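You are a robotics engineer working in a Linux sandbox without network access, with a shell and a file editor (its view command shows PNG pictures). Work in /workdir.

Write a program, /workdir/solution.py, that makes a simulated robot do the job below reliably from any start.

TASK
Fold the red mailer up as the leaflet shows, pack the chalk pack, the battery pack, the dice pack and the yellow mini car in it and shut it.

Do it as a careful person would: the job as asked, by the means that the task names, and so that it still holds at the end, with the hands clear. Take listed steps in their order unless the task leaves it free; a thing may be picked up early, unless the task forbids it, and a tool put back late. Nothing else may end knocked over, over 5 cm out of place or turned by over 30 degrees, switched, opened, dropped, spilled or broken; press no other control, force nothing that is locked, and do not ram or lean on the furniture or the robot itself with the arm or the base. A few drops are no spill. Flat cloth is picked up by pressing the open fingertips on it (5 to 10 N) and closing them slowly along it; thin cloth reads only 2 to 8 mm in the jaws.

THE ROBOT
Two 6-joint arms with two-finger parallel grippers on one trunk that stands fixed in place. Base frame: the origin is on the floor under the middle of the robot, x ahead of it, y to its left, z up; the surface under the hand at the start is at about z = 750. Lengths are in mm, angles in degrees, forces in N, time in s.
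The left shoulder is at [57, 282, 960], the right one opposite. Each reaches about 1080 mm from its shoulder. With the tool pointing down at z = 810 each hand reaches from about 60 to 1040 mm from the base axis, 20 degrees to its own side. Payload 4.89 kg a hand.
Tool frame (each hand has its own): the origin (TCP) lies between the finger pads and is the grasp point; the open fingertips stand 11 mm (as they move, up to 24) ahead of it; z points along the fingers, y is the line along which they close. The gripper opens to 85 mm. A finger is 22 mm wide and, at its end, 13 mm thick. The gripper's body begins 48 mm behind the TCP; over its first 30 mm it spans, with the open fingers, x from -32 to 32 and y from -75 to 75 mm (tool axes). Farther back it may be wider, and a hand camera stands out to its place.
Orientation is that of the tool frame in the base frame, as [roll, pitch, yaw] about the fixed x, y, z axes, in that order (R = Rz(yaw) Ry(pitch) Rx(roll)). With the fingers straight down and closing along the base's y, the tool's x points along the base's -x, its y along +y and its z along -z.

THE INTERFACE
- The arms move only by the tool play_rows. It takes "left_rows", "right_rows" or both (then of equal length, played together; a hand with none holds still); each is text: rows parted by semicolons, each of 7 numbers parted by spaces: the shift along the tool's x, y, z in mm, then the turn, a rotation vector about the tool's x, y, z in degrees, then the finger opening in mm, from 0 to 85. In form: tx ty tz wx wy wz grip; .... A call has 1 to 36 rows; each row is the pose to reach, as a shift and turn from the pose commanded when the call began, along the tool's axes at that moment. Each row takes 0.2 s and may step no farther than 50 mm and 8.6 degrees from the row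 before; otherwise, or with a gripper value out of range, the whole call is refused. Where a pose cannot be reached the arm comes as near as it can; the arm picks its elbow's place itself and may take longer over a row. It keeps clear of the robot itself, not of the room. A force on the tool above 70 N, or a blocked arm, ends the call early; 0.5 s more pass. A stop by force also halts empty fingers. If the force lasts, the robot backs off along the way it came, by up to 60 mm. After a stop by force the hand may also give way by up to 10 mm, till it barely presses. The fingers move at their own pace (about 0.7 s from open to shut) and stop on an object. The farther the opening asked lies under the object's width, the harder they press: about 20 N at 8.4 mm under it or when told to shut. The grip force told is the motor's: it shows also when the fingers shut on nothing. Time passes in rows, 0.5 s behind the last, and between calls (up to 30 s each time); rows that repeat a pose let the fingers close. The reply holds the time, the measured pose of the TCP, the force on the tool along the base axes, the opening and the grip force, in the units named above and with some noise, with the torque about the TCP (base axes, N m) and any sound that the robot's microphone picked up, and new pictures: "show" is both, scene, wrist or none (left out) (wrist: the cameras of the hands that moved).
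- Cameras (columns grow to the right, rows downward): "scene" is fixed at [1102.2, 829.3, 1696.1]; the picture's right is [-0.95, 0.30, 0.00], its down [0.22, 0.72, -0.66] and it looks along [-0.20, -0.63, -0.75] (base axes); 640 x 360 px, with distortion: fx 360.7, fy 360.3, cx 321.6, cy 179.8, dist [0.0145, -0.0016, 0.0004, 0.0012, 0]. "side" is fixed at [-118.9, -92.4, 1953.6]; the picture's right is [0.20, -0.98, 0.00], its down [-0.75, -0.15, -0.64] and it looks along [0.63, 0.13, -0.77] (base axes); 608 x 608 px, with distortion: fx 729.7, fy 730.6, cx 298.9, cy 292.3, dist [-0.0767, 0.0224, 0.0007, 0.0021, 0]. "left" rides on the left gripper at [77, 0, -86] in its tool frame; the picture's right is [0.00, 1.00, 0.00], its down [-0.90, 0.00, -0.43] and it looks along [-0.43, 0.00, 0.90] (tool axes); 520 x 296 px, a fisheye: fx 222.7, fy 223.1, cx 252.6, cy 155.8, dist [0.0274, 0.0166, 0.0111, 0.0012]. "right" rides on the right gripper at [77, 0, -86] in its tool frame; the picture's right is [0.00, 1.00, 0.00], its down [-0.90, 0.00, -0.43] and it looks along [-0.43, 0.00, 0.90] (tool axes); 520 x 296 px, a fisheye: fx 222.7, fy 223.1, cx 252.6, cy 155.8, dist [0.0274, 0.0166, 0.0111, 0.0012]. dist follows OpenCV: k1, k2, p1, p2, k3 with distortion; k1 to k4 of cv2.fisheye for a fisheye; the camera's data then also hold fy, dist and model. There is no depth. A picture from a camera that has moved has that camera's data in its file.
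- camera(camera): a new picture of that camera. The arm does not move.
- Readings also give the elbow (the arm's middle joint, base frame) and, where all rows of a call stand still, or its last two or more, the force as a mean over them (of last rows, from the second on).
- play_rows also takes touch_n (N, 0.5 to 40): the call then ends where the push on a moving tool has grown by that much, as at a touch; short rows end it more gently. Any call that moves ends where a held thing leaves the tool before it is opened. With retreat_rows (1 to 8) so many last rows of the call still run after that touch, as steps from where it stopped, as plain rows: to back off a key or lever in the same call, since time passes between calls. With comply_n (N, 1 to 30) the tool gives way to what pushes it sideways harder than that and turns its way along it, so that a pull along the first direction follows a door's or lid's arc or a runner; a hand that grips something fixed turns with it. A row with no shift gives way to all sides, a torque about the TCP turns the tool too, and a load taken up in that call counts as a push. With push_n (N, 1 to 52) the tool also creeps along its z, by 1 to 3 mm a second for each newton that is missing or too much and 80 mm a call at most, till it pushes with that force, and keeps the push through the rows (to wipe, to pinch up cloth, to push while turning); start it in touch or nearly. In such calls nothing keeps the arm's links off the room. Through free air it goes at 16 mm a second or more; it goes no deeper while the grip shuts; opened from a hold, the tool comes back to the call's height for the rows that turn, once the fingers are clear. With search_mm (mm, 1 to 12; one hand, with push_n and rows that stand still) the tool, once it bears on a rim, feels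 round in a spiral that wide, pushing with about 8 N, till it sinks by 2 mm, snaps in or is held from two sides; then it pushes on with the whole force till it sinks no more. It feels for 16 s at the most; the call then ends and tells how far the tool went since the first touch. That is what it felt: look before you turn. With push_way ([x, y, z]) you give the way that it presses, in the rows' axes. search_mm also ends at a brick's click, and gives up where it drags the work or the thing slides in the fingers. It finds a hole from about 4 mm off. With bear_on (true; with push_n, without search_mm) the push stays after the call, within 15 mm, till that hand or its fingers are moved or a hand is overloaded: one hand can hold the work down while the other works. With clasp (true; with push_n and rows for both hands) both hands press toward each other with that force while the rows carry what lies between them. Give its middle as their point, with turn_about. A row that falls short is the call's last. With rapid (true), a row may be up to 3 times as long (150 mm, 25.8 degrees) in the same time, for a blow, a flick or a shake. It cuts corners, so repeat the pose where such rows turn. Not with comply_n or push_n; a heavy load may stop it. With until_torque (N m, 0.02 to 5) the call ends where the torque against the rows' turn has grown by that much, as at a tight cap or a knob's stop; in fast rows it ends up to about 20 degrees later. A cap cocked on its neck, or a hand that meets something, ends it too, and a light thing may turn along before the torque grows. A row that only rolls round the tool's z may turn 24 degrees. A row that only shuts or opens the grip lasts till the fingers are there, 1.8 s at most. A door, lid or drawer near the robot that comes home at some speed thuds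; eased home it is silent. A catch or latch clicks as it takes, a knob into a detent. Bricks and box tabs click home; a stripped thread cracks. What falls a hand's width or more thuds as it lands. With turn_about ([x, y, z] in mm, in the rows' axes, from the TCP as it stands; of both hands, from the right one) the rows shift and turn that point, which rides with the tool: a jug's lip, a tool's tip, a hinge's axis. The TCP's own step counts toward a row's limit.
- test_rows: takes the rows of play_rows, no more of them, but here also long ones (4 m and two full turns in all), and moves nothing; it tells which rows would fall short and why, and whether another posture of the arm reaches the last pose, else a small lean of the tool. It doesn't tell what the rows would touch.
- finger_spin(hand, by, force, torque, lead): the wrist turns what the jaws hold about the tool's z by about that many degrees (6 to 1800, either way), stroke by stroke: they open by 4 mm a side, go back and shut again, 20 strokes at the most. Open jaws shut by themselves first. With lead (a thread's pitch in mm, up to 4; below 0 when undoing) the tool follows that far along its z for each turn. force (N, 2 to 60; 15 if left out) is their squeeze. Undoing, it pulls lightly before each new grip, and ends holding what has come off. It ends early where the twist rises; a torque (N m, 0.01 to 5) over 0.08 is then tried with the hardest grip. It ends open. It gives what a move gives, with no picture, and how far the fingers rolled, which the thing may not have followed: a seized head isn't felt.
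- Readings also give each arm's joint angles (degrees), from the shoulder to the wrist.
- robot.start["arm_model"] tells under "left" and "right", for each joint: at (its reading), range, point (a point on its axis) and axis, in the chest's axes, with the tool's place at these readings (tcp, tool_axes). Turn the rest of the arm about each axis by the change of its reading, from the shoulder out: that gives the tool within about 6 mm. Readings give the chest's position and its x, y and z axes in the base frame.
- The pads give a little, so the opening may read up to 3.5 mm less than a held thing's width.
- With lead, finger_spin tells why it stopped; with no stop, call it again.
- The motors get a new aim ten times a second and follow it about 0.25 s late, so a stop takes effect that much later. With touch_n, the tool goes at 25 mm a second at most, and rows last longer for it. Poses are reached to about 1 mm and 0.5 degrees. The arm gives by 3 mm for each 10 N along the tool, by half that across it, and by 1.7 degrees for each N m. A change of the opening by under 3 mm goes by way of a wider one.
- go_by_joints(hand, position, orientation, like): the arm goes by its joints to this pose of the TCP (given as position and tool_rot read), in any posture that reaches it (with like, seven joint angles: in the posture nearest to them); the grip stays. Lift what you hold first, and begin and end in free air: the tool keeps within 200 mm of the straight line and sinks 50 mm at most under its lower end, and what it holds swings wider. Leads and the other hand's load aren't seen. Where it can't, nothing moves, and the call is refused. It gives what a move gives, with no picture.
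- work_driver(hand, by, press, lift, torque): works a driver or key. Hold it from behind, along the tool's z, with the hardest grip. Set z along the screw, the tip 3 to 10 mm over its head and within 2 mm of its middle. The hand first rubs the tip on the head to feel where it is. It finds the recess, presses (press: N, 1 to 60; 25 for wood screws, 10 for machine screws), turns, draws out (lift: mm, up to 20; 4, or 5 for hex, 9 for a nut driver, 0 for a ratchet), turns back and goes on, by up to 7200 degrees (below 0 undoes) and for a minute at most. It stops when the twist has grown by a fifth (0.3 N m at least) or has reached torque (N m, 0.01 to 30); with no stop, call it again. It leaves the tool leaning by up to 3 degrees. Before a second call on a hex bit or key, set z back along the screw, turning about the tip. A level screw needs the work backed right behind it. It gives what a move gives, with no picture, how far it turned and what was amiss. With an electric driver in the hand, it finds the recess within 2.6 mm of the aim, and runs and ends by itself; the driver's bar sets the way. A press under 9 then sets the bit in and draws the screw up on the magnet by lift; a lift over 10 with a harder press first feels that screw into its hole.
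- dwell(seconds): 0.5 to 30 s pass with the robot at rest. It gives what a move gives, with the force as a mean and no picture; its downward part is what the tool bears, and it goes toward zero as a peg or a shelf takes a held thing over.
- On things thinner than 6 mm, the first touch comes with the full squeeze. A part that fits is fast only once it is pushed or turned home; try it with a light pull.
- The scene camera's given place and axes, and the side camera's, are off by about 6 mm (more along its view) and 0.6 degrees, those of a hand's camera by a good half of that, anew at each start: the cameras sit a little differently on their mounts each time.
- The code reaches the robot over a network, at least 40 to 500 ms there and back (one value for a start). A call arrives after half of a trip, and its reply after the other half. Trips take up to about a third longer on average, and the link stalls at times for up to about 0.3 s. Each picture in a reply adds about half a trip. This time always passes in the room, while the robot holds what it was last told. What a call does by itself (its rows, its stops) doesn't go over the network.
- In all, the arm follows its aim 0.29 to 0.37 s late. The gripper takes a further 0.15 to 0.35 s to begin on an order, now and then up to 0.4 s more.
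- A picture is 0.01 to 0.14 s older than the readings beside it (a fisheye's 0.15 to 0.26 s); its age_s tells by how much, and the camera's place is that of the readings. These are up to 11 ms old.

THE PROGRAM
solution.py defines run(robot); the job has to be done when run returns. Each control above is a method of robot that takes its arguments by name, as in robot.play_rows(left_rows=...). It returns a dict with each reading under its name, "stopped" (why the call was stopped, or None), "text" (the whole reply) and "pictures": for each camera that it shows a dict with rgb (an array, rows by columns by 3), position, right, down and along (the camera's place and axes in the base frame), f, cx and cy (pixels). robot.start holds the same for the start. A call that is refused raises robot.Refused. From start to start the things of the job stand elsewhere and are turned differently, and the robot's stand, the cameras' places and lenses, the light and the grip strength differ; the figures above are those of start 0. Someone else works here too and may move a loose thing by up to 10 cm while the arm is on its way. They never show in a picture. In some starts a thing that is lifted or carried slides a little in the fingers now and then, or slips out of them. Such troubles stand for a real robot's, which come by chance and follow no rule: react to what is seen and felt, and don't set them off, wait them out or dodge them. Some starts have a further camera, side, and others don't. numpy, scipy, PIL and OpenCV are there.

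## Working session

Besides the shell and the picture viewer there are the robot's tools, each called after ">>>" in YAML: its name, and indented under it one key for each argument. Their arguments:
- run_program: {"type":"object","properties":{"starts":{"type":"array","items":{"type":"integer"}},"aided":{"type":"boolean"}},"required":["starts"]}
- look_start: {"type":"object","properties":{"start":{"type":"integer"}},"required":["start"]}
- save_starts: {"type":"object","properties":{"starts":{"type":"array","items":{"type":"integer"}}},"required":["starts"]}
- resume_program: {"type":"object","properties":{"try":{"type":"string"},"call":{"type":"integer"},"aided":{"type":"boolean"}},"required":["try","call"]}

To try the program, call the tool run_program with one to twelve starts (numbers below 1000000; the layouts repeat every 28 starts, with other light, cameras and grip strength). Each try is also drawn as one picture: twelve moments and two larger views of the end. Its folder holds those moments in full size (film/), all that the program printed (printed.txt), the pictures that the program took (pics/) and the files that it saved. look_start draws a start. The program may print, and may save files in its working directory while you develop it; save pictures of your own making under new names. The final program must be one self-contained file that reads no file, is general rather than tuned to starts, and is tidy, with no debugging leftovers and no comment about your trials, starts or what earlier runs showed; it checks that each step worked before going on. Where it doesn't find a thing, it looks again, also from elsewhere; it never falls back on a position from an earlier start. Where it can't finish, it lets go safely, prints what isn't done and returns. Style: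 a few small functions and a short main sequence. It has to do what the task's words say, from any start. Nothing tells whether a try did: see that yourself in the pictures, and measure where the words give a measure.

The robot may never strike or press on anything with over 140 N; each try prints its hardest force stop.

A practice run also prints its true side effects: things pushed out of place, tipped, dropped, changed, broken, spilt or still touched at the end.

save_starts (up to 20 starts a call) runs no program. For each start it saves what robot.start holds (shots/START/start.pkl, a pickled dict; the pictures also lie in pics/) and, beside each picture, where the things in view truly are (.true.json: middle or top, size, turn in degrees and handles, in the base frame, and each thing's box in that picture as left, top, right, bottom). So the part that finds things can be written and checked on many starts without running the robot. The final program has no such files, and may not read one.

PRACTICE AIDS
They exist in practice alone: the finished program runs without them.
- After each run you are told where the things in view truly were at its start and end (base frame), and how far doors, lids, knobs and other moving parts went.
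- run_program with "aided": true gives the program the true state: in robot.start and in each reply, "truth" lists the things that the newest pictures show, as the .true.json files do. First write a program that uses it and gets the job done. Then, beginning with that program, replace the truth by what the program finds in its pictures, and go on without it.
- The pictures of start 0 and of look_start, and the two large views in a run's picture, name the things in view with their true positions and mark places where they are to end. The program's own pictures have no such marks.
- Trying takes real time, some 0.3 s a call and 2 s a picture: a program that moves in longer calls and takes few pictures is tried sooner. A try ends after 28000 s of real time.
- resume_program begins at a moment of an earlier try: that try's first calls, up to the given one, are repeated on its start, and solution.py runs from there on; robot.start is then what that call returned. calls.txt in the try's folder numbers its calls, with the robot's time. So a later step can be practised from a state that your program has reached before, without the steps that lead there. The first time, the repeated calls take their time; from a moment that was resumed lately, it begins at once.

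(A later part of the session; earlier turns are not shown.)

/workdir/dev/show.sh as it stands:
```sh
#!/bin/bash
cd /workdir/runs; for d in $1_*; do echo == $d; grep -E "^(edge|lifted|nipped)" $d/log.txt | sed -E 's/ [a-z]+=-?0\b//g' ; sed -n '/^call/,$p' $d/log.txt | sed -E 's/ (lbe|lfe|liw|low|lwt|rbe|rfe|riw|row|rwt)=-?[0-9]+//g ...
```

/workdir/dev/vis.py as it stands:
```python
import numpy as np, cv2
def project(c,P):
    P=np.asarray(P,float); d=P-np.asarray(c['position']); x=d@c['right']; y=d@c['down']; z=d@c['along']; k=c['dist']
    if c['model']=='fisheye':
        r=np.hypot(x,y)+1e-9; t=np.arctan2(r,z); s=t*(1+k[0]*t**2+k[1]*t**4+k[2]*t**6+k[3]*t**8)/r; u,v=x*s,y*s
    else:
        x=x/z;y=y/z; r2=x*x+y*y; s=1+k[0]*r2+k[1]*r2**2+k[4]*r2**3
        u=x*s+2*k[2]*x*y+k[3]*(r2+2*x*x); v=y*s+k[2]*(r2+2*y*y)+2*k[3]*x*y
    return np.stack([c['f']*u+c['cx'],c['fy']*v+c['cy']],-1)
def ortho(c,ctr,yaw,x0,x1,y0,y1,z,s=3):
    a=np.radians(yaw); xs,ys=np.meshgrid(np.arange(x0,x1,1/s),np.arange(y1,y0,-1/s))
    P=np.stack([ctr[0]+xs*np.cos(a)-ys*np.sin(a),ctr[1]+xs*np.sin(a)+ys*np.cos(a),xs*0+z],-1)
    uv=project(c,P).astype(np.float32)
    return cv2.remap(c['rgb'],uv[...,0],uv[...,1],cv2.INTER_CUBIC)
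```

```bash
cd /workdir/src; cat 70_steps.py 80_job.py
```

```text
# ---------------------------------------------------------------- folding
# A crease springs back by a good third, so each is bent well past square and held there for a while.

def pin(x, y, bearing, lean, camera=None):
    """The poses over and on a spot of the base where the shut fingers hold it down."""
    toward = heading(bearing)
    spot = tips(vec(x, y, CARD + 5 + 7 * sin(lean)), leaning(toward, lean, toward if camera is None else camera))
    return [spot.shifted(Z * 130), spot]


def nip(hand, edge, out, radius, camera):
    """Raise a flat edge a little: press a finger pad against it and lift by friction."""
    def beside(gap, height):
        return outer_tip(edge + gap * out + height * Z, out, 2.5, camera)

    def lifted(angle, squeeze):
        return touch.shifted(Z * (2 + radius * sin(angle)) - out * (squeeze + radius * (1 - cos(angle))))

    hand.travel(beside(8, 75))
    for _ in range(4):
        hand.look()
        hand.arrive(beside(8, 14))
        hand.move(beside(7, 4.5))
        hand.press(4)
        hand.move(*(hand.here.shifted(-out * gone) for gone in range(2, 24, 2)), touch_n=7)
        touch, squeeze = hand.here, 6.0
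        for _ in range(3):
            hand.move(touch.shifted(-out * squeeze), hold=1)
            if hand.felt(out) > 13:
                break
            squeeze += np.clip((15.5 - hand.felt(out)) / 2.2, 1, 4)
        hand.move(*(lifted(angle, squeeze) for angle in np.linspace(200 / radius, 36, 7)))
        caught = hand.felt(out) > 2
        hand.move(lifted(28, .8 * squeeze), lifted(20, .5 * squeeze), lifted(14, -15), lifted(14, -25), beside(15, 55))
        if caught:
            return
    raise Trouble("the edge slips off the finger")


def scoop(hand, edge, out, radius, camera, top):
    """Get a finger under a raised edge and swing it up."""
    def at(angle, clear=0):
        height = radius * np.radians(angle)
        under = np.interp(height, (0, 5, 15, 30, 50), (3, 5, 8, 11, 13)) - clear
        point = edge - out * radius + Z * 3 + (out * cos(angle) + Z * sin(angle)) * (radius - under)
        return outer_tip(point, out, np.interp(height, (0, 15), (15, 30)), camera)

    hand.look()
    hand.arrive(at(0, 12).shifted(Z * 45), at(0, 12).shifted(Z * 8))
    hand.move(at(0, 10), at(0), *(at(angle) for angle in np.linspace(250 / radius, top, 2 + top // 7)), hold=5)
    hand.move(*(at(angle) for angle in np.arange(top, .3 * top, -8)), at(.3 * top, 25), at(.3 * top, 35))
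    hand.arrive(at(0, 25).shifted(Z * (radius * sin(top / 2) + 25)))


def sweeper(x, out, camera):
    """Poses of the shut fingers behind the front or back wall, by angle and distance from its crease."""
    def at(angle, radius=46, lean=None, aside=0):
        lean = np.clip(42 - .6 * (angle - 80), 0, 42) if lean is None else lean
        point = (x + aside) * X + out * (HALF_DEPTH + radius * cos(angle)) + Z * radius * sin(angle)
        return tips(point + 11 * (out * cos(lean) - Z * sin(lean)), leaning(out, lean, camera))
    return at


def raise_front(hand, mailer, x, camera):
    edge = vec(x, -HALF_DEPTH - WALL, 0)
    if mailer.angles["front wall"] < 9:
        nip(hand, edge, -Y, WALL, camera)
    else:
        hand.travel(outer_tip(edge - 12 * Y + 75 * Z, -Y, 15, camera))
    scoop(hand, edge, -Y, WALL, camera, 95)


def fold_back(hand, mailer, s, camera):
    """Lift the lid by a wing, go under it and sweep the back wall over."""
    at, wing = sweeper(67 * s, Y, camera), 50 * s
    if mailer.angles["back wall"] < 12:
        nip(hand, vec(117 * s, 211, 0), Y, 97, camera)
        scoop(hand, vec(117 * s, 212.5, 0), Y, 156, camera, 60)
        hand.look()
        hand.require(mailer.angles["back wall"] > 8, "the lid is still flat")
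    hand.travel(at(25, 205, 15, wing))
    hand.arrive(at(8, 185, 15, wing))
    under_wing = ((8, 150, 15), (20, 143, 25), (35, 138, 30), (50, 136, 35), (65, 134, 40), (80, 132, 42))
    hand.move(*(at(*spot, wing) for spot in under_wing), at(82, 120, 42), at(85, 80, 42), at(88, 48, 38), step=20)
    hand.move(*(at(angle) for angle in (*range(100, 160, 10), 158, 164, 170)))
    hand.wait(15)
    hand.move(*(at(angle) for angle in range(160, 70, -10)), at(72), at(65, 100, 45), at(50, 150, 30))


def fold_front(hand, mailer, s):
    at = sweeper(45 * s, -Y, s * X)
    hand.travel(at(40, 130))
    hand.look()
    hand.arrive(at(26, 90))
    hand.move(at(22, 50), *(at(angle) for angle in (*range(40, 164, 12), 164)))
    hand.wait(10)
    hand.move(*(at(angle) for angle in (145, 135, 120, 105, 90, 72)), at(60, 115))


def fold_ears(hand, mailer, s):
    """Sweep the two ears of one side in with the shut fingers."""
    R = turn(X, 10) @ leaning(s * X, 40, -Y)
    for end, name in ((-1, "front"), (1, "back")):
        def spot(x, y, z):
            return tips(vec(s * x, end * y, z), R)

        def at(angle):
            return spot(100 + 34 * cos(angle) + 13 * sin(angle), HALF_DEPTH - 34 * sin(angle) + 13 * cos(angle), 15)

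        if mailer.angles[f"{SIDE[s]} {name} ear"] > 70:
            continue
        hand.travel(spot(175, 112, 75))
        hand.look()
        hand.arrive(spot(150, 112, 35))
        hand.move(spot(137, 108, 15), spot(137, 75, 15), *(at(angle) for angle in range(45, 151, 15)), step=25)
        hand.wait(5)
        hand.move(*(at(angle) for angle in range(135, 59, -15)), spot(165, 25, 50), spot(180, 25, 90))


def roll_side(hand, mailer, s):
    """Stand the outer wall up, roll the inner wall over the ears and press its tabs home."""
    def at(x, z, lean=0, grip=0):
        return tips(vec(s * x, 0, z), leaning(s * X, lean, -Y), grip)

    def under_strip(angle, radius, lean):
        return at(116 + radius * cos(angle), radius * sin(angle) - 10, lean, 35)

    outer = f"{SIDE[s]} outer wall"
    if mailer.angles[outer] < 32:
        nip(hand, 225.5 * s * X, s * X, 57, -Y)
        scoop(hand, 225.5 * s * X, s * X, 122, -Y, 108)
        hand.look()
        hand.require(mailer.angles[outer] > 32, "the side strip is still flat")
    if mailer.angles[outer] < 80:
        angle = np.clip(mailer.angles[outer], 42, 60) - 10
        hand.travel(under_strip(angle + 5, 150, 20))
        hand.look()
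        hand.move(under_strip(angle, 125, 28), under_strip(angle + 8, 108, 34), at(165, 75, 40, 35), at(125, 80, 45, 35), step=20)
        hand.move(at(100, 68, 42, 35), at(92, 55, 38, 35), at(90, 40, 20, 35), at(88, 22, 5, 36), at(88, 6, 0, 36), step=8)
    else:
        hand.travel(at(88, 130, 0, 36))
        hand.look()
        hand.move(at(88, 6, 0, 36), step=12)
    hand.move(*(at(105.5 - grip / 2, 6 + .15 * (36 - grip), 0, grip) for grip in range(33, 8, -3)), at(100, 10), hold=6)
    hand.move(at(100, 8, 0, 22), hold=3)
    hand.arrive(at(100, 78, 0, 22))
    hand.grip(0, hold=3)
    hand.move(at(99, 66))
    hand.press(25, rows=9)
    hand.ease_off()
    hand.arrive(at(115, 115))


LID_STOP = 24.0


def lid_stop(s):
    """The poses of a hand that holds the base down while the lid lies against its body."""
    spot = tips(vec(-18 * s, -14, CARD + 8), leaning(Y, LID_STOP, -Y))
    ahead = tips(vec(-18 * s, -25, 130), leaning(Y, 0, -Y))
    return [ahead, tips(vec(-18 * s, -25, 40), leaning(Y, 10, -Y)), spot]


def fold_wing(hand, mailer, s):
    """Push a wing round from behind, then squeeze it against the lid."""
    hinge, up, inside = mailer.lid_axes(LID_STOP + 1.5)
    R = axes(-s * X * sin(44) - up * cos(44), s * X)

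    def at(out, ahead, grip=38, height=55):
        return tips(hinge + s * X * (WING_ROOT + out) + inside * (ahead - grip / 2) + up * height, R, grip)

    hand.travel(at(95, -25, height=80))
    hand.look()
    hand.arrive(at(60, -28))
    hand.move(at(34, -26), at(34, -12), at(35, 0), at(33, 12), at(25, 24), at(13, 28), at(0, 28), at(-27, 28), step=8)
    hand.move(at(-27, 11, 13), hold=4)
    hand.wait(8)
    hand.move(at(-27, 28), at(40, 28), step=8)
    hand.arrive(at(85, 28, height=85))


def fold_tuck(hand, mailer, x, camera):
    """Pinch the tuck flap and crease it, though not so far that it loses the spring that keeps the lid shut."""
    def at(angle, lean, distance=20, grip=0):
        hinge, up, inside = mailer.lid_axes(lean)
        along = up * cos(angle) + inside * sin(angle)
        return tips(hinge + up * LID + along * distance + x * X, axes(-along, camera), grip)

    hand.travel(at(mailer.angles["tuck flap"], mailer.lid_lean, 85, 40))
    hand.look()
    angle, lean = mailer.angles["tuck flap"], mailer.lid_lean
    hand.arrive(at(angle, lean, 66, 40))
    hand.move(at(angle, lean, 20, 40))
    hand.grip(0, hold=3)
    hand.move(*(at(angle + (110 - angle) * t, lean + (45 - lean) * min(1, 1.5 * t)) for t in np.linspace(0, 1, 16)))
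    hand.wait(1)
    hand.move(*(at(110 - 45 * t, 45 - 12 * t) for t in np.linspace(0, 1, 8)))
    hand.grip(30, hold=3)
    hand.arrive(at(65, 33, 95, 30))


# ---------------------------------------------------------------- packing and shutting

Good = namedtuple("Good", "name size set_down shove_to")
GOODS = (Good("chalk pack", (74, 33, 17), -30, -61), Good("battery pack", (54, 31, 17), 0, -28),
         Good("dice pack", (68, 20, 19), 20, -2), Good("yellow mini car", (68, 29, 21), 40, None))
BOARD, BITE = 9.0, 5.0


def grasps(good, place):
    """The two grasps across a good that lies on the board."""
    x, y, yaw = place
    return [tips(vec(x, y, TABLE + BOARD + BITE), axes(-Z, s * heading(yaw)), good.size[1] + 20) for s in BOTH]


def put_in(hand, mailer, good):
    """Set a good down in the mailer, then shove it to the left to make room for the next."""
    width = good.size[1]

    def at(x, height, grip=0, span=width):
        return tips(vec(x, 3, CARD + BITE + height), axes(-Z, -Y), span).opened(grip)

    hand.travel(at(good.set_down, 100))
    hand.arrive(at(good.set_down, 70))
    hand.move(at(good.set_down, 30), at(good.set_down, 1), step=15)
    hand.grip(width + 5, hold=3)
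    hand.move(at(good.set_down, 32, width + 5), step=10)
    if good.shove_to is not None:
        start, end = good.set_down + width / 2 + 20, good.shove_to + width / 2 + 13
        hand.grip(0, hold=3)
        hand.move(at(start, 32, span=0), at(start, 0, span=0), at(end, 0, span=0), at(end + 6, 0, span=0), step=8)
    hand.arrive(hand.here.shifted(Z * 110))


def wall_pin(s):
    """The poses of a hand that holds the mailer down by the top of a side wall, clear of the lid."""
    R, across = leaning(s * X, 48, -Y), s * X * cos(48) - Z * sin(48)
    return [tips(vec(s * x, -5, z) + across * 18, R, 36) for x, z in ((125, 130), (100.5, 85), (100.5, 65))]


def shut_lid(hand, mailer, x, camera):
    """Straddle lid and tuck flap: one finger brings the lid down, the other steers the flap behind the wall."""
    def at(gape, back, tuck=None, lean=14, grip=85):
        hinge, up, inside = mailer.lid_axes(gape - 90)
        across = -Y * cos(lean) - Z * sin(lean)
        corner = hinge + up * LID + x * X - inside * CARD / 2
        point = corner - up * back
        point = point + across * min(0, (corner - point) @ across)
        if tuck:
            radius = min(52, back * sin(gape + lean) / max(.01, sin(tuck - gape - lean)))
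            grip = (corner + (up * cos(tuck) + inside * sin(tuck)) * radius - point) @ across + 2
        return tips(point + across * grip / 2, leaning(-Y, lean, camera), grip)

    hand.travel(at(100 + mailer.lid_lean, 10, lean=0).shifted(Z * 70))
    hand.look()
    gape = 90 + mailer.lid_lean
    hand.arrive(at(gape + 10, 10, lean=0))
    hand.move(*(at(g, np.interp(g, (45, 90), (48, 10)), lean=np.interp(g, (45, 90), (14, 0)))
                for g in np.linspace(gape, 55, 12)), at(50, 46), at(45, 48), at(40, 48))
    hand.look()
    hand.move(at(38, 48, 80), at(37, 48, 87), at(35, 48, 95), at(33, 48, 101), at(32, 48, 105), hold=2)
    hand.look()
    hand.move(*(at(g, 48, 105) for g in range(30, 19, -2)), at(18, 48, 102))
    hand.look()
    hand.move(*(at(18, 48, grip=grip) for grip in (55, 65, 75, 85)),
              *(at(g, np.interp(g, (0, 18), (30, 48))) for g in (15, 12, 9, 6, 3, 1, 0)))
    hand.press(8)
    hand.look()
    hand.wait(10)
    hand.move(hand.here.shifted(Z * 15), step=3)
    hand.arrive(hand.here.shifted(Z * 90))


# ---------------------------------------------------------------- the job

def doing(work, **settings):
    return lambda hand, mailer: work(hand, mailer, **settings)


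def ways(*groups):
    """Every way to combine a hand, a piece of work and a pin for the other hand out of each group."""
    return [Way(name, work, held) for works, pins in groups for work in works for held in pins for name in HANDS]


def at_least(limits):
    return lambda mailer: all(mailer.angles[name] >= limit for name, limit in limits.items())


def side_pins(s):
    bearing = 90 + 90 * s
    return [pin(-55 * s, -13, bearing, 10), pin(-55 * s, -13, bearing, 3), pin(-55 * s, -13, bearing + 40 * s, 14, -s * X)]


def wall_steps():
    front = [([doing(raise_front, x=40 * s, camera=c * X) for c in BOTH],
              [pin(-40 * s, 10, 90 + s * aside, lean) for aside, lean in ((40, 30), (90, 25), (130, 30), (60, 12))])
             for s in BOTH]
    back = [([doing(fold_back, s=s, camera=c * s * X) for c in BOTH],
             [pin(x * s, -30, -90, 42) for x in (30, -20)]) for s in BOTH]
    over = [([doing(fold_front, s=s)], [pin(-50 * s, 22, 90 + 90 * s, lean, -Y) for lean in (20, 30, 12)]) for s in BOTH]
    return [Step("raise the front wall", ways(*front), {"front wall": 50}, at_least({"front wall": 28})),
            Step("fold the back wall", ways(*back), {"back wall": 86, "lid": -18}, at_least({"back wall": 78})),
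            Step("fold the front wall", ways(*over), {"front wall": 88}, at_least({"front wall": 78}))]


def side_steps():
    ears, sides, wings = [], [], []
    for s, side in SIDE.items():
        names = [f"{side} front ear", f"{side} back ear"]
        ears.append(Step(f"fold the {side} ears", ways(([doing(fold_ears, s=s)], side_pins(s))),
                         dict.fromkeys(names, 88), at_least(dict.fromkeys(names, 70))))
        names = [f"{side} outer wall", f"{side} wall top", f"{side} inner wall"]
        sides.append(Step(f"roll the {side} side wall", ways(([doing(roll_side, s=s)], side_pins(s))),
                          dict.fromkeys(names, 90), at_least(dict.fromkeys(names, 84))))
        wings.append(Step(f"fold the {side} lid wing", ways(([doing(fold_wing, s=s)], [lid_stop(s)])),
                          {f"{side} lid wing": 93}, at_least({f"{side} lid wing": 87})))
    return ears + sides[::-1] + wings


def tuck_step():
    groups = [([doing(fold_tuck, x=35 * s, camera=s * X)], [pin(-50 * s, -15, 90 + 90 * s, lean, -Y) for lean in (10, 20)])
              for s in BOTH]
    return Step("crease the tuck flap", ways(*groups), {"tuck flap": 58, "lid": -28}, at_least({"tuck flap": 45}))


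def shut_step():
    groups = [([doing(shut_lid, x=x * s, camera=-s * X) for x in (40, 0)], [wall_pin(s)]) for s in BOTH]
    return Step("shut the lid", ways(*groups), {}, at_least({"lid": 85}))


def front_wall_grips(mailer):
    along = -Y * cos(mailer.angles["front wall"]) + Z * sin(mailer.angles["front wall"])
    grips = [tips(vec(x, -HALF_DEPTH, CARD / 2) + along * 30, axes(-along, c * X)) for x in (-35, 35) for c in BOTH]
    return [(grip.backed(85).opened(30), grip) for grip in grips]


def slide_mailer(rig, steps):
    """Take the mailer by its front wall to where the coming steps fit."""
    grips = front_wall_grips(rig.mailer)
    for place in better_places(rig, steps)[:300]:
        plan = slide_plan(rig, place, grips)
        if plan:
            break
    else:
        raise Trouble("there is no room for it")
    name, (above, *track, away) = plan
    hand = rig.hands[name]
    make_room(rig, name, [above, *track[::4], away])
    hand.travel(above, WORLD)
    hand.move(track[0].opened(30), frame=WORLD)
    hand.grip(0, hold=3)
    hand.move(*(pose.shifted(Z * 1.5) for pose in track), track[-1], frame=WORLD)
    rig.mailer.place = place
    hand.grip(30)
    hand.arrive(away, frame=WORLD)


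def survey(rig):
    for name in HANDS:
        watch(rig, name)
    find_mailer(rig)


def perform(rig, way):
    """Pin the mailer down with one hand and do the work with the other."""
    worker, holder = rig.hands[way.hand], rig.hands[OTHER[way.hand]]
    make_room(rig, holder.name, [rig.mailer.frame @ pose for pose in way.pin])
    holder.travel(way.pin[0])
    holder.look()
    holder.arrive(*way.pin[1:])
    holder.press(40, rows=8, keep=True)
    way.work(worker, rig.mailer)
    holder.ease_off()
    holder.arrive(*way.pin[-2::-1])
```

```bash
cd /workdir/src; cat dev.py aid.py show.sh mk.sh; cat fake.py
```

```text
# ================================================================ development overlay
import builtins, pickle, traceback
np.set_printoptions(precision=1, suppress=True, linewidth=200)
LOG, TR = open('log.txt', 'w'), open('trace.txt', 'w')
def log(*a, **k): builtins.print(*a, **k, file=LOG, flush=True)
TRUTH = {}
_call = Rig.call
NCALL = [0]
def _traced(self, control, **a):
    r = _call(self, control, **a); NCALL[0] += 1
    for t in r.get('truth') or []: TRUTH[t['name']] = t
    if 'left_wrist_force' in r:
        import sys
        f = sys._getframe(1); names = []
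        while f:
            if f.f_code.co_name not in ('play', 'move', 'arrive', 'travel', 'grip', 'press', 'wait', 'ease_off'): names.append('%s:%d' % (f.f_code.co_name, f.f_lineno)); break
            f = f.f_back
        F = self.mailer.frame; s = '%d %.0f %s' % (NCALL[0], r['time_s'], names[0])
        for h in self.hands.values():
            m = F.inverse() @ h.measured(); tip = m.p + m.R[:, 2] * finger_length(min(85, h.opening))
            s += ' %s%s %s F%s g%.1f' % ('*' if h.name + '_rows' in a else '', h.name[0].upper(), tip, F.R.T @ h.reading('wrist_force'), h.opening)
        notes = [l[:160] for l in r['text'].split('\n') if not l.startswith(('time_s', 'left_', 'right_', 'chest', 'stops so', 'hardest')) and 'joints allow' not in l and 'changed by as much' not in l and l.strip()]
        TR.write(re.sub(r' +', ' ', s) + ' ' + ' | '.join(notes) + '\n'); TR.flush()
    return r
Rig.call = _traced
def short(angles): return ' '.join('%s=%.0f' % (''.join(w[0] for w in k.split()), v) for k, v in angles.items() if abs(v) > 1.5)
def true_mailer():
    t = TRUTH['red mailer']
    return Mailer([*t['centre'][:2], t['yaw']], {n: TRUTH['red mailer ' + n]['now'] for n in list(PANELS)[1:] if 'red mailer ' + n in TRUTH})

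REC = []
def find_mailer(rig):
    import sys
    shots = {}
    for c in ('scene', 'side') + HANDS: rig.call('camera', camera=c); shots[c] = NCALL[0]
    REC.append(dict(shots=shots, by=sys._getframe(1).f_code.co_name + '/' + sys._getframe(2).f_code.co_name, aims={n: (h.measured().p, h.measured().R, h.opening) for n, h in rig.hands.items()}, truth=dict(TRUTH)))
    pickle.dump(REC, open('looks.pkl', 'wb'))
    m = true_mailer(); rig.mailer.place = m.place; rig.mailer.angles.update(m.angles)
    log('  look', NCALL[0], m.place, 'tilt', TRUTH['red mailer']['tilt'], short(m.angles))
def crude_room(rig):
    n = unit(vec(1, -1, 0)); b = TRUTH['goods board']; e = heading(-149.); m = np.cross(Z, e); c = vec(927, 179, 750)
    leaflet = Solid((c, e), (c - 420 * e, -e), (c, -m * cos(30) + Z * sin(30)), (c + 230 * m, m), (c + 262 * Z, Z))
    return Room(Solid((n * 184, -n)), Solid((n * 780, -n)), leaflet, (*b['centre'][:2], b['yaw']))
def pack(rig):
    hand = rig.hands['right']
    for good in GOODS:
        find_mailer(rig); t = TRUTH[good.name]
        g = max(grasps(good, (*t['centre'][:2], float(t['yaw']))), key=lambda g: posture('right', [g]).slack.min())
        make_room(rig, 'right', [g, rig.mailer.frame @ tips(vec(0, 0, 100), axes(-Z, -Y))])
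        hand.travel(g.shifted(Z * 90), WORLD); find_mailer(rig); hand.move(g, frame=WORLD); hand.move(tips(g.backed(-finger_length(g.grip)).p, g.R, good.size[1]).opened(0), hold=4, frame=WORLD)
        hand.arrive(g.shifted(Z * 120).opened(0), frame=WORLD); put_in(hand, rig.mailer, good)
    survey(rig)
    for good in GOODS: t = TRUTH[good.name]; log(good.name, rig.mailer.frame.inverse().apply(vec(*t['centre'])), wrap(t['yaw'] - rig.mailer.place[2]))
def run(robot):
    rig = Rig(robot)
    for t in robot.start.get('truth') or []: TRUTH[t['name']] = t
    for c in HANDS + ('scene', 'side') if robot.start['time_s'] > 1 else (): rig.call('camera', camera=c)
    TRUTH.setdefault('goods board', dict(centre=[485, -222], yaw=55.))
    rig.room = crude_room(rig); find_mailer(rig)
    steps = wall_steps() + side_steps() + [tuck_step(), shut_step()]
    try:
        survey(rig)
        for name in HANDS:
            target = rig.mailer.frame.apply(vec(0, 60, 0)); home = SHOULDER[name] - target
            for aside in (-80, 80):
                log(go_to_first(rig, name, [viewpoint(target, atan(home[1], home[0]) + aside * k, tilt, d) for k in (1, .7) for tilt in (15, 25) for d in (330, 280)])); find_mailer(rig)
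            watch(rig, name)
        for i, step in enumerate(steps):
            if step.title == 'shut the lid': pack(rig)
            for attempt in range(2):
                fit = ways_that_fit(rig, step)
                if not fit: slide_mailer(rig, steps[i:]); log('slid to', rig.mailer.place); survey(rig); fit = ways_that_fit(rig, step)
                log(step.title, 'way', step.ways.index(fit[0]), fit[0].hand, 'call', NCALL[0], 't', rig.readings['time_s']); rig.heard = ''
                perform(rig, fit[0]); survey(rig); log('  done' if step.done(rig.mailer) else '  NOT DONE', rig.heard)
                if step.done(rig.mailer): break
    except Exception: log(traceback.format_exc())
#!/bin/bash
# show.sh run_dir from_pattern
sed -n "/$2/,\$p" /workdir/runs/$1/log.txt | grep -v "^    \|File" | sed -E 's/ [lr](fe|be)=(8[6-9]|9[01])//g; s/ [lr]ow=(89|90) [lr]wt=9[0-4] [lr]iw=(8[5-9]|9[0-2])/ ok/g; s/ tilt 0//' | cut -c1-200 | awk '{k=$0; sub(/^  look [0-9]+/,"",k); if(k!=p)print; p=k}'
#!/bin/bash
cd /workdir/src; cat [1-9]*.py "$@" > ../solution.py; python3 -m py_compile ../solution.py && echo ok $(wc -l < ../solution.py)
# kinematic stand-in for the robot: checks the program's logic offline
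import pickle,json,glob,numpy as np
from scipy.spatial.transform import Rotation as Rot
def truth(s):
    T={}
    for f in glob.glob(f'/workdir/shots/{s}/pics/*true.json'):
        for t in json.load(open(f))['things']: T[t['name']]=t
    return T
class Fake:
    class Refused(Exception): pass
    def __init__(s,n):
        s.start=pickle.load(open(f'/workdir/shots/{n}/start.pkl','rb')); s.start['truth']=list(truth(n).values()); s.s={k:v for k,v in s.start.items() if k not in('truth',)}; s.s['text']=''; s.s['stopped']=None
    def play_rows(s,**a):
        for h in('left','right'):
            if h+'_rows' in a:
                rows=np.array([[float(v) for v in r.split()] for r in a[h+'_rows'].split(';')]); assert len(rows)<=36
                Rs=Rot.from_rotvec(np.vstack([[0,0,0],rows[:,3:6]]),degrees=True); assert np.degrees((Rs[:-1].inv()*Rs[1:]).magnitude()).max()<8.6
                assert np.linalg.norm(np.diff(np.vstack([[0,0,0],rows[:,:3]]),axis=0),axis=1).max()<50
                R=Rot.from_euler('xyz',s.s[h+'_tool_rot'],True); r=rows[3 if 'touch_n' in a and len(rows)>3 else -1]
                s.s[h+'_position']=np.array(s.s[h+'_position'])+R.apply(r[:3]); s.s[h+'_tool_rot']=(R*Rot.from_rotvec(r[3:6],degrees=True)).as_euler('xyz',True); s.s[h+'_opening']=r[6]
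                s.s['time_s']+=.2*len(rows)+.8
        return dict(s.s,stopped='touch' if 'touch_n' in a else None)
    def dwell(s,seconds): s.s['time_s']+=seconds; return dict(s.s)
    def camera(s,camera): return dict(s.s)
```

```bash
cd /workdir; src/show.sh 043_start19 "shut the lid"; echo; src/show.sh 043_start75 "shut the lid"; grep -n "shut_lid" runs/043_start19/trace.txt | cut -c1-260 | head -40; ls runs/043_start19 runs/043_start19/pics | head -30; cat dev/sheet.py
```

```text
shut the lid way 5 right call 548 t 797.1
  look 553 [564. 122. -98.] fw=87 bw=85 l=-19 tf=59 rlw=94 ok llw=96 ok
  look 566 [565. 122. -98.] fw=87 bw=91 l=45 tf=58 rlw=94 ok llw=96 ok
  look 571 [564. 122. -98.] fw=87 bw=91 l=43 tf=65 rlw=94 ok llw=96 ok
  look 576 [564. 122. -98.] fw=87 bw=91 l=49 tf=56 rlw=94 ok llw=96 ok
  look 582 [563. 122. -99.] fw=87 bw=91 l=87 tf=23 rlw=94 ok llw=96 ok
  look 595 [564. 124. -98.] fw=87 bw=91 l=53 tf=29 rlw=94 ok llw=96 ok
  NOT DONE 
shut the lid way 5 right call 595 t 853.7
  look 600 [564. 124. -98.] fw=87 bw=91 l=53 tf=29 rlw=94 ok llw=96 ok
  look 614 [565. 124. -98.] fw=87 bw=91 l=48 tf=43 rlw=94 ok llw=96 ok
  look 619 [565. 124. -98.] fw=87 bw=91 l=42 tf=51 rlw=94 ok llw=96 ok
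  look 624 [565. 124. -98.] fw=87 bw=89 l=51 tf=40 rlw=94 ok llw=96 ok
  look 630 [565. 124. -98.] fw=87 bw=91 l=87 tf=24 rlw=94 ok llw=96 ok
  look 642 [565. 125. -97.] fw=87 bw=91 l=54 tf=24 rlw=94 ok llw=96 ok
  NOT DONE 

shut the lid way 5 right call 511 t 922.3
  look 516 [ 487.   86. -128.] fw=87 bw=85 l=-20 tf=60 rlw=96 ok llw=98 ok
  look 529 [ 487.   86. -128.] fw=87 bw=91 l=43 tf=59 rlw=96 ok llw=98 low=90 lwt=95 liw=85
  look 534 [ 485.   87. -129.] fw=87 bw=91 l=40 tf=67 rlw=96 ok llw=98 low=90 lwt=95 liw=85
  look 539 [ 485.   88. -129.] fw=87 bw=91 l=47 tf=56 rlw=96 ok llw=98 low=90 lwt=95 liw=85
  look 545 [ 483.   89. -130.] fw=87 bw=91 l=87 tf=14 rlw=96 ok llw=98 low=90 lwt=95 liw=85
  look 556 [ 484.   89. -130.] fw=87 bw=91 l=54 tf=22 rlw=96 ok llw=98 low=90 lwt=95 liw=85
  NOT DONE 
shut the lid way 5 right call 556 t 988.8
  look 561 [ 484.   89. -130.] fw=87 bw=91 l=54 tf=22 rlw=96 ok llw=98 low=90 lwt=95 liw=85
  look 574 [ 484.   89. -130.] fw=87 bw=91 l=50 tf=37 rlw=96 ok llw=98 low=90 lwt=95 liw=85
  look 579 [ 485.   89. -130.] fw=87 bw=85 l=61 tf=10 rlw=96 ok llw=98 low=90 lwt=95 liw=85
  look 584 [ 493.   83. -127.] tilt 1 fw=87 bw=84 l=86 tf=-56 rlw=96 ok llw=98 ok
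  look 590 [ 492.   84. -127.] fw=87 bw=89 l=91 tf=-8 rlw=96 ok llw=98 ok
  look 601 [ 492.   86. -126.] fw=87 bw=89 l=56 tf=-8 rlw=96 ok llw=98 ok
  NOT DONE 
316:556 811 shut_lid:934 L [-113.6 -5. 42.2] F[-0.2 -5.7 38.8] g46.0 *R [-39.9 84. 210.6] F[ 0.3 -0.1 0.1] g85.4 
317:561 812 shut_lid:937 L [-113.7 -4.8 42.3] F[ 0.3 -5.3 39.8] g46.0 *R [-39.8 83.8 141. ] F[ 0.5 -0.2 1.5] g85.4 
318:562 816 shut_lid:938 L [-113.7 -4.6 42.3] F[ 0.1 -3.4 37.6] g46.0 *R [-41.4 -26.6 89.6] F[0.5 1.8 3.4] g85.4 
319:567 819 shut_lid:941 L [-113.5 -5.7 42.3] F[ 0.2 -3.8 39.1] g46.0 *R [-40.9 -23.7 93.9] F[-1.2 7.5 6.1] g77.3 
320:572 822 shut_lid:943 L [-113.5 -4.7 42.3] F[ 0.1 -2.6 39.2] g45.6 *R [-40.9 -29.6 87.7] F[ 1.6 0.8 14.1] g81.4 
321:577 825 shut_lid:945 L [-113.7 -4.8 42.2] F[-0.5 -5. 39. ] g45.6 *R [-39.9 -64.8 52.6] F[-1.4 3.9 7.2] g85.5 
322:578 827 shut_lid:947 L [-113.7 -4.8 42.2] F[-0.3 -3.5 38.6] g45.6 *R [-40.2 -65. 52.5] F[2.9 3.6 7. ] g85.5 
323:583 838 shut_lid:949 L [-113.9 -5.7 42.3] F[-1.1 -2.7 38.7] g45.6 R [-39.4 -65.1 52.4] F[-0. 4. 6.6] g85.5 
324:584 840 shut_lid:950 L [-113.9 -5.7 42.3] F[-0.3 -4.6 38.7] g45.6 *R [-39.3 -65.7 62.7] F[ 0.2 0.6 -0.4] g85.2 
325:585 842 shut_lid:951 L [-113.9 -5.6 42.4] F[-0.4 -3.3 38.8] g45.6 *R [-36.1 -63.2 152.4] F[0.3 0.4 0. ] g85.2 
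326:586 843 shut_lid:951 L [-113.9 -5.6 42.4] F[-0.3 -3.6 38.6] g45.6 *R [-40.4 -65.9 156.5] F[0.5 0.4 0.9] g85.2 
335:603 866 shut_lid:934 L [-114.7 -4.6 42.3] F[-0.5 -5.2 39.3] g45.6 *R [-35.3 -58.5 198.9] F[-0.1 -0.1 -0.4] g85.2 
336:604 867 shut_lid:934 L [-114.7 -4.5 42.2] F[-1.1 -4.7 38.3] g45.6 *R [-39.2 -55.8 202.4] F[ 0.4 -0. -0.8] g85.2 
337:609 869 shut_lid:937 L [-114.5 -4.4 42.2] F[-0.8 -6.1 39.5] g45.6 *R [-41.2 -55.6 130.5] F[-0.2 0.5 -0.7] g85.2 
338:610 874 shut_lid:938 L [-114.6 -4.1 42.2] F[-0.6 -2.3 39.3] g45.6 *R [-42.2 -31.6 92.6] F[ 0.6 -0.2 0.3] g85.2 
339:615 877 shut_lid:941 L [-114.4 -4.8 42.2] F[ 0.8 -1.8 38.8] g45.6 *R [-42. -23.4 98.5] F[2.1 0.2 6.5] g79.5 
340:620 879 shut_lid:943 L [-114.5 -4.8 42.3] F[ 1. -1.6 38.6] g45.6 *R [-42. -29.1 92. ] F[ 4.3 -2.6 11.1] g83.7 
341:625 883 shut_lid:945 L [-114.8 -4.9 42.2] F[-0.5 -1.9 39.6] g45.6 *R [-42.3 -62.7 54.1] F[-0.5 1. 1. ] g85.0 
342:626 885 shut_lid:947 L [-114.8 -4.8 42.3] F[-0.3 -1.5 39.5] g45.6 *R [-42.3 -62.4 52.7] F[-0.2 1.1 7.3] g85.8 
343:631 896 shut_lid:949 L [-115. -4.7 42.4] F[-0.7 -2.7 38.1] g45.6 R [-42.5 -62.4 52.5] F[0.4 1.4 8.1] g85.8 
344:632 898 shut_lid:950 L [-115.2 -4.7 42.3] F[-0.6 -2.1 39.1] g45.6 *R [-41.8 -62.4 64.3] F[-0.1 1.2 0.7] g85.2 
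345:633 899 shut_lid:951 L [-115.1 -4.7 42.3] F[-1.3 -1.7 39.2] g45.6 *R [-43.2 -62.5 152.4] F[ 0.4 0.4 -0.5] g85.2 
runs/043_start19:
calls.txt
film
film.png
log.txt
looks.pkl
pics
printed.txt
solution.py
trace.txt

runs/043_start19/pics:
000_left.json
000_left.png
000_right.json
000_right.png
000_scene.json
000_scene.png
000_side.json
000_side.png
001_scene.json
001_scene.png
002_side.json
002_side.png
003_left.json
003_left.png
004_right.json
004_right.png
008_scene.json
008_scene.png
import sys,glob,json,os,numpy as np,cv2
from vis import project
# sheet.py run x y z halfwidth_mm out files...
run=sys.argv[1]; P=np.array([float(v) for v in sys.argv[2].split(',')]); W=float(sys.argv[3]); S=int(os.environ.get('S',380)); C=int(os.environ.get('C',4))
ims=[]
for pat in sys.argv[4:]:
    for f in sorted(glob.glob(f'/workdir/runs/{run}/pics/{pat}*.png')):
        im=cv2.imread(f); jf=f[:-4]+'.json'
        c=json.load(open(jf)); 
        if 'f' not in c: c['f']=c['fx']
        c.setdefault('model','pinhole')
        if 'left' in f[-12:] or 'right' in f[-12:]: t=cv2.resize(im,(S,int(S*im.shape[0]/im.shape[1]))); t=np.pad(t,((0,S-t.shape[0]),(0,0),(0,0)))
        else:
            u=project(c,P); r=W*c['f']/np.linalg.norm(P-np.array(c['position'])); k=S/(2*r)
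            t=cv2.warpAffine(im,np.array([[k,0,S/2-k*u[0]],[0,k,S/2-k*u[1]]]),(S,S),flags=cv2.INTER_CUBIC)
        t=np.clip(255*(t/255.)**.7,0,255).astype(np.uint8)
        cv2.putText(t,os.path.basename(f)[:-4],(4,16),0,.5,(0,255,255),1); ims.append(t)
while len(ims)%C: ims.append(ims[0]*0)
cv2.imwrite('/workdir/pics/s.png',np.vstack([np.hstack(ims[i:i+C]) for i in range(0,len(ims),C)]))
```

```bash
cd /workdir/dev; ls ../runs/043_start19/pics | grep -E "^5[5-9]" | grep png | tr '\n' ' '; python3 sheet.py 043_start19 564,122,800 130 563_scene 564_side 565_left 566_right 568_scene 569_side 570_left 571_right 573_scene 574_side 575_left 576_right 579_scene 580_side 581_left 582_right
```

```text
554_scene.png 555_side.png 556_left.png 557_right.png 559_scene.png 560_side.png 561_left.png 562_right.png 575_scene.png 576_side.png 577_left.png 578_right.png 580_scene.png 581_side.png 582_left.png 583_right.png 587_scene.png 588_side.png 589_left.png 590_right.png 593_scene.png 594_side.png 595_left.png 596_right.png 598_scene.png 599_side.png Traceback (most recent call last):
  File "/workdir/dev/sheet.py", line 19, in <module>
    cv2.imwrite('/workdir/pics/s.png',np.vstack([np.hstack(ims[i:i+C]) for i in range(0,len(ims),C)]))
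                                      ~~~~~~~~~^^^^^^^^^^^^^^^^^^^^^^^^^^^^^^^^^^^^^^^^^^^^^^^^^^^^^^
    return _nx.concatenate(arrs, 0, dtype=dtype, casting=casting)
           ~~~~~~~~~~~~~~~^^^^^^^^^^^^^^^^^^^^^^^^^^^^^^^^^^^^^^^
ValueError: need at least one array to concatenate
```

View /workdir/pics/s.png

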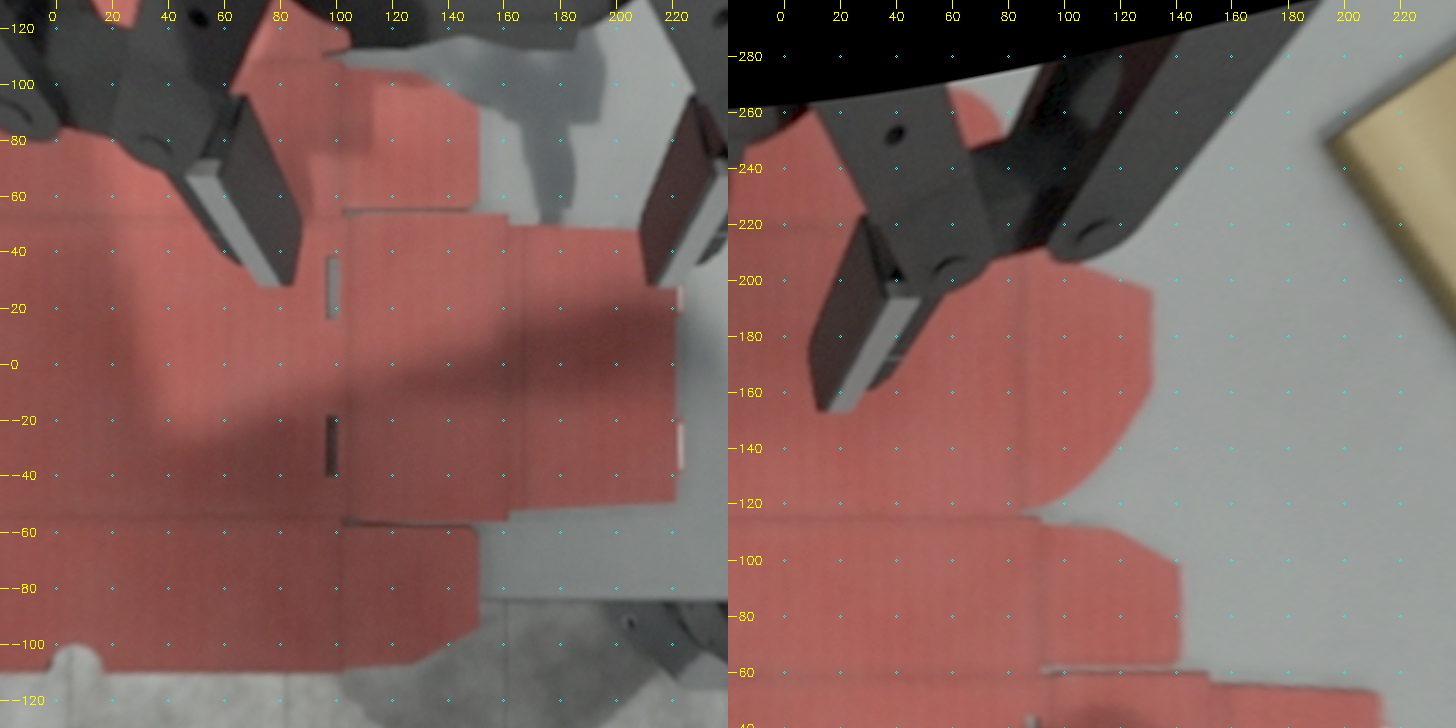

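```bash
cd /workdir/dev; ls ../runs/043_start19/pics | grep png | tail -64 | tr '\n' ' '; tail -95 ../runs/043_start19/calls.txt | cut -c1-90 | head -50
```

```text
559_scene.png 560_side.png 561_left.png 562_right.png 575_scene.png 576_side.png 577_left.png 578_right.png 580_scene.png 581_side.png 582_left.png 583_right.png 587_scene.png 588_side.png 589_left.png 590_right.png 593_scene.png 594_side.png 595_left.png 596_right.png 598_scene.png 599_side.png 600_left.png 601_right.png 603_scene.png 604_side.png 605_left.png 606_right.png 609_scene.png 610_side.png 611_left.png 612_right.png 622_scene.png 623_side.png 624_left.png 625_right.png 627_scene.png 628_side.png 629_left.png 630_right.png 635_scene.png 636_side.png 637_left.png 638_right.png 641_scene.png 642_side.png 643_left.png 644_right.png 646_scene.png 647_side.png 648_left.png 649_right.png 651_scene.png 652_side.png 653_left.png 654_right.png 657_scene.png 658_side.png 659_left.png 660_right.png 669_scene.png 670_side.png 671_left.png 672_right.png 548 797.5 s camera
549 801.4 s play_rows
550 801.5 s camera
551 801.6 s camera
552 801.7 s camera
553 801.9 s camera
554 803.4 s play_rows
555 806.3 s play_rows
556 810.6 s play_rows
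557 810.6 s camera
558 810.8 s camera
559 810.9 s camera
560 811.0 s camera
561 812.1 s play_rows
562 815.9 s play_rows
563 816.0 s camera
564 816.1 s camera
565 816.2 s camera
566 816.3 s camera
567 819.4 s play_rows
568 819.5 s camera
569 819.6 s camera
570 819.8 s camera
571 819.9 s camera
572 822.0 s play_rows
573 822.1 s camera
574 822.2 s camera
575 822.3 s camera
576 822.5 s camera
577 825.4 s play_rows
578 827.3 s play_rows
579 827.4 s camera
580 827.5 s camera
581 827.6 s camera
582 827.8 s camera
583 838.4 s dwell
584 840.3 s play_rows
585 841.6 s play_rows
586 842.6 s play_rows
587 843.5 s play_rows
588 844.8 s play_rows
589 848.5 s play_rows
590 851.9 s play_rows
591 853.7 s play_rows
592 853.8 s camera
593 853.9 s camera
594 854.0 s camera
595 854.1 s camera
596 858.0 s play_rows
597 858.1 s camera
```

```bash
cd /workdir/dev; python3 sheet.py 043_start19 564,122,800 130 593 594 595 596 598 599 600 601 603 604 605 606 609 610 611 612
```

```text
(no output)
```

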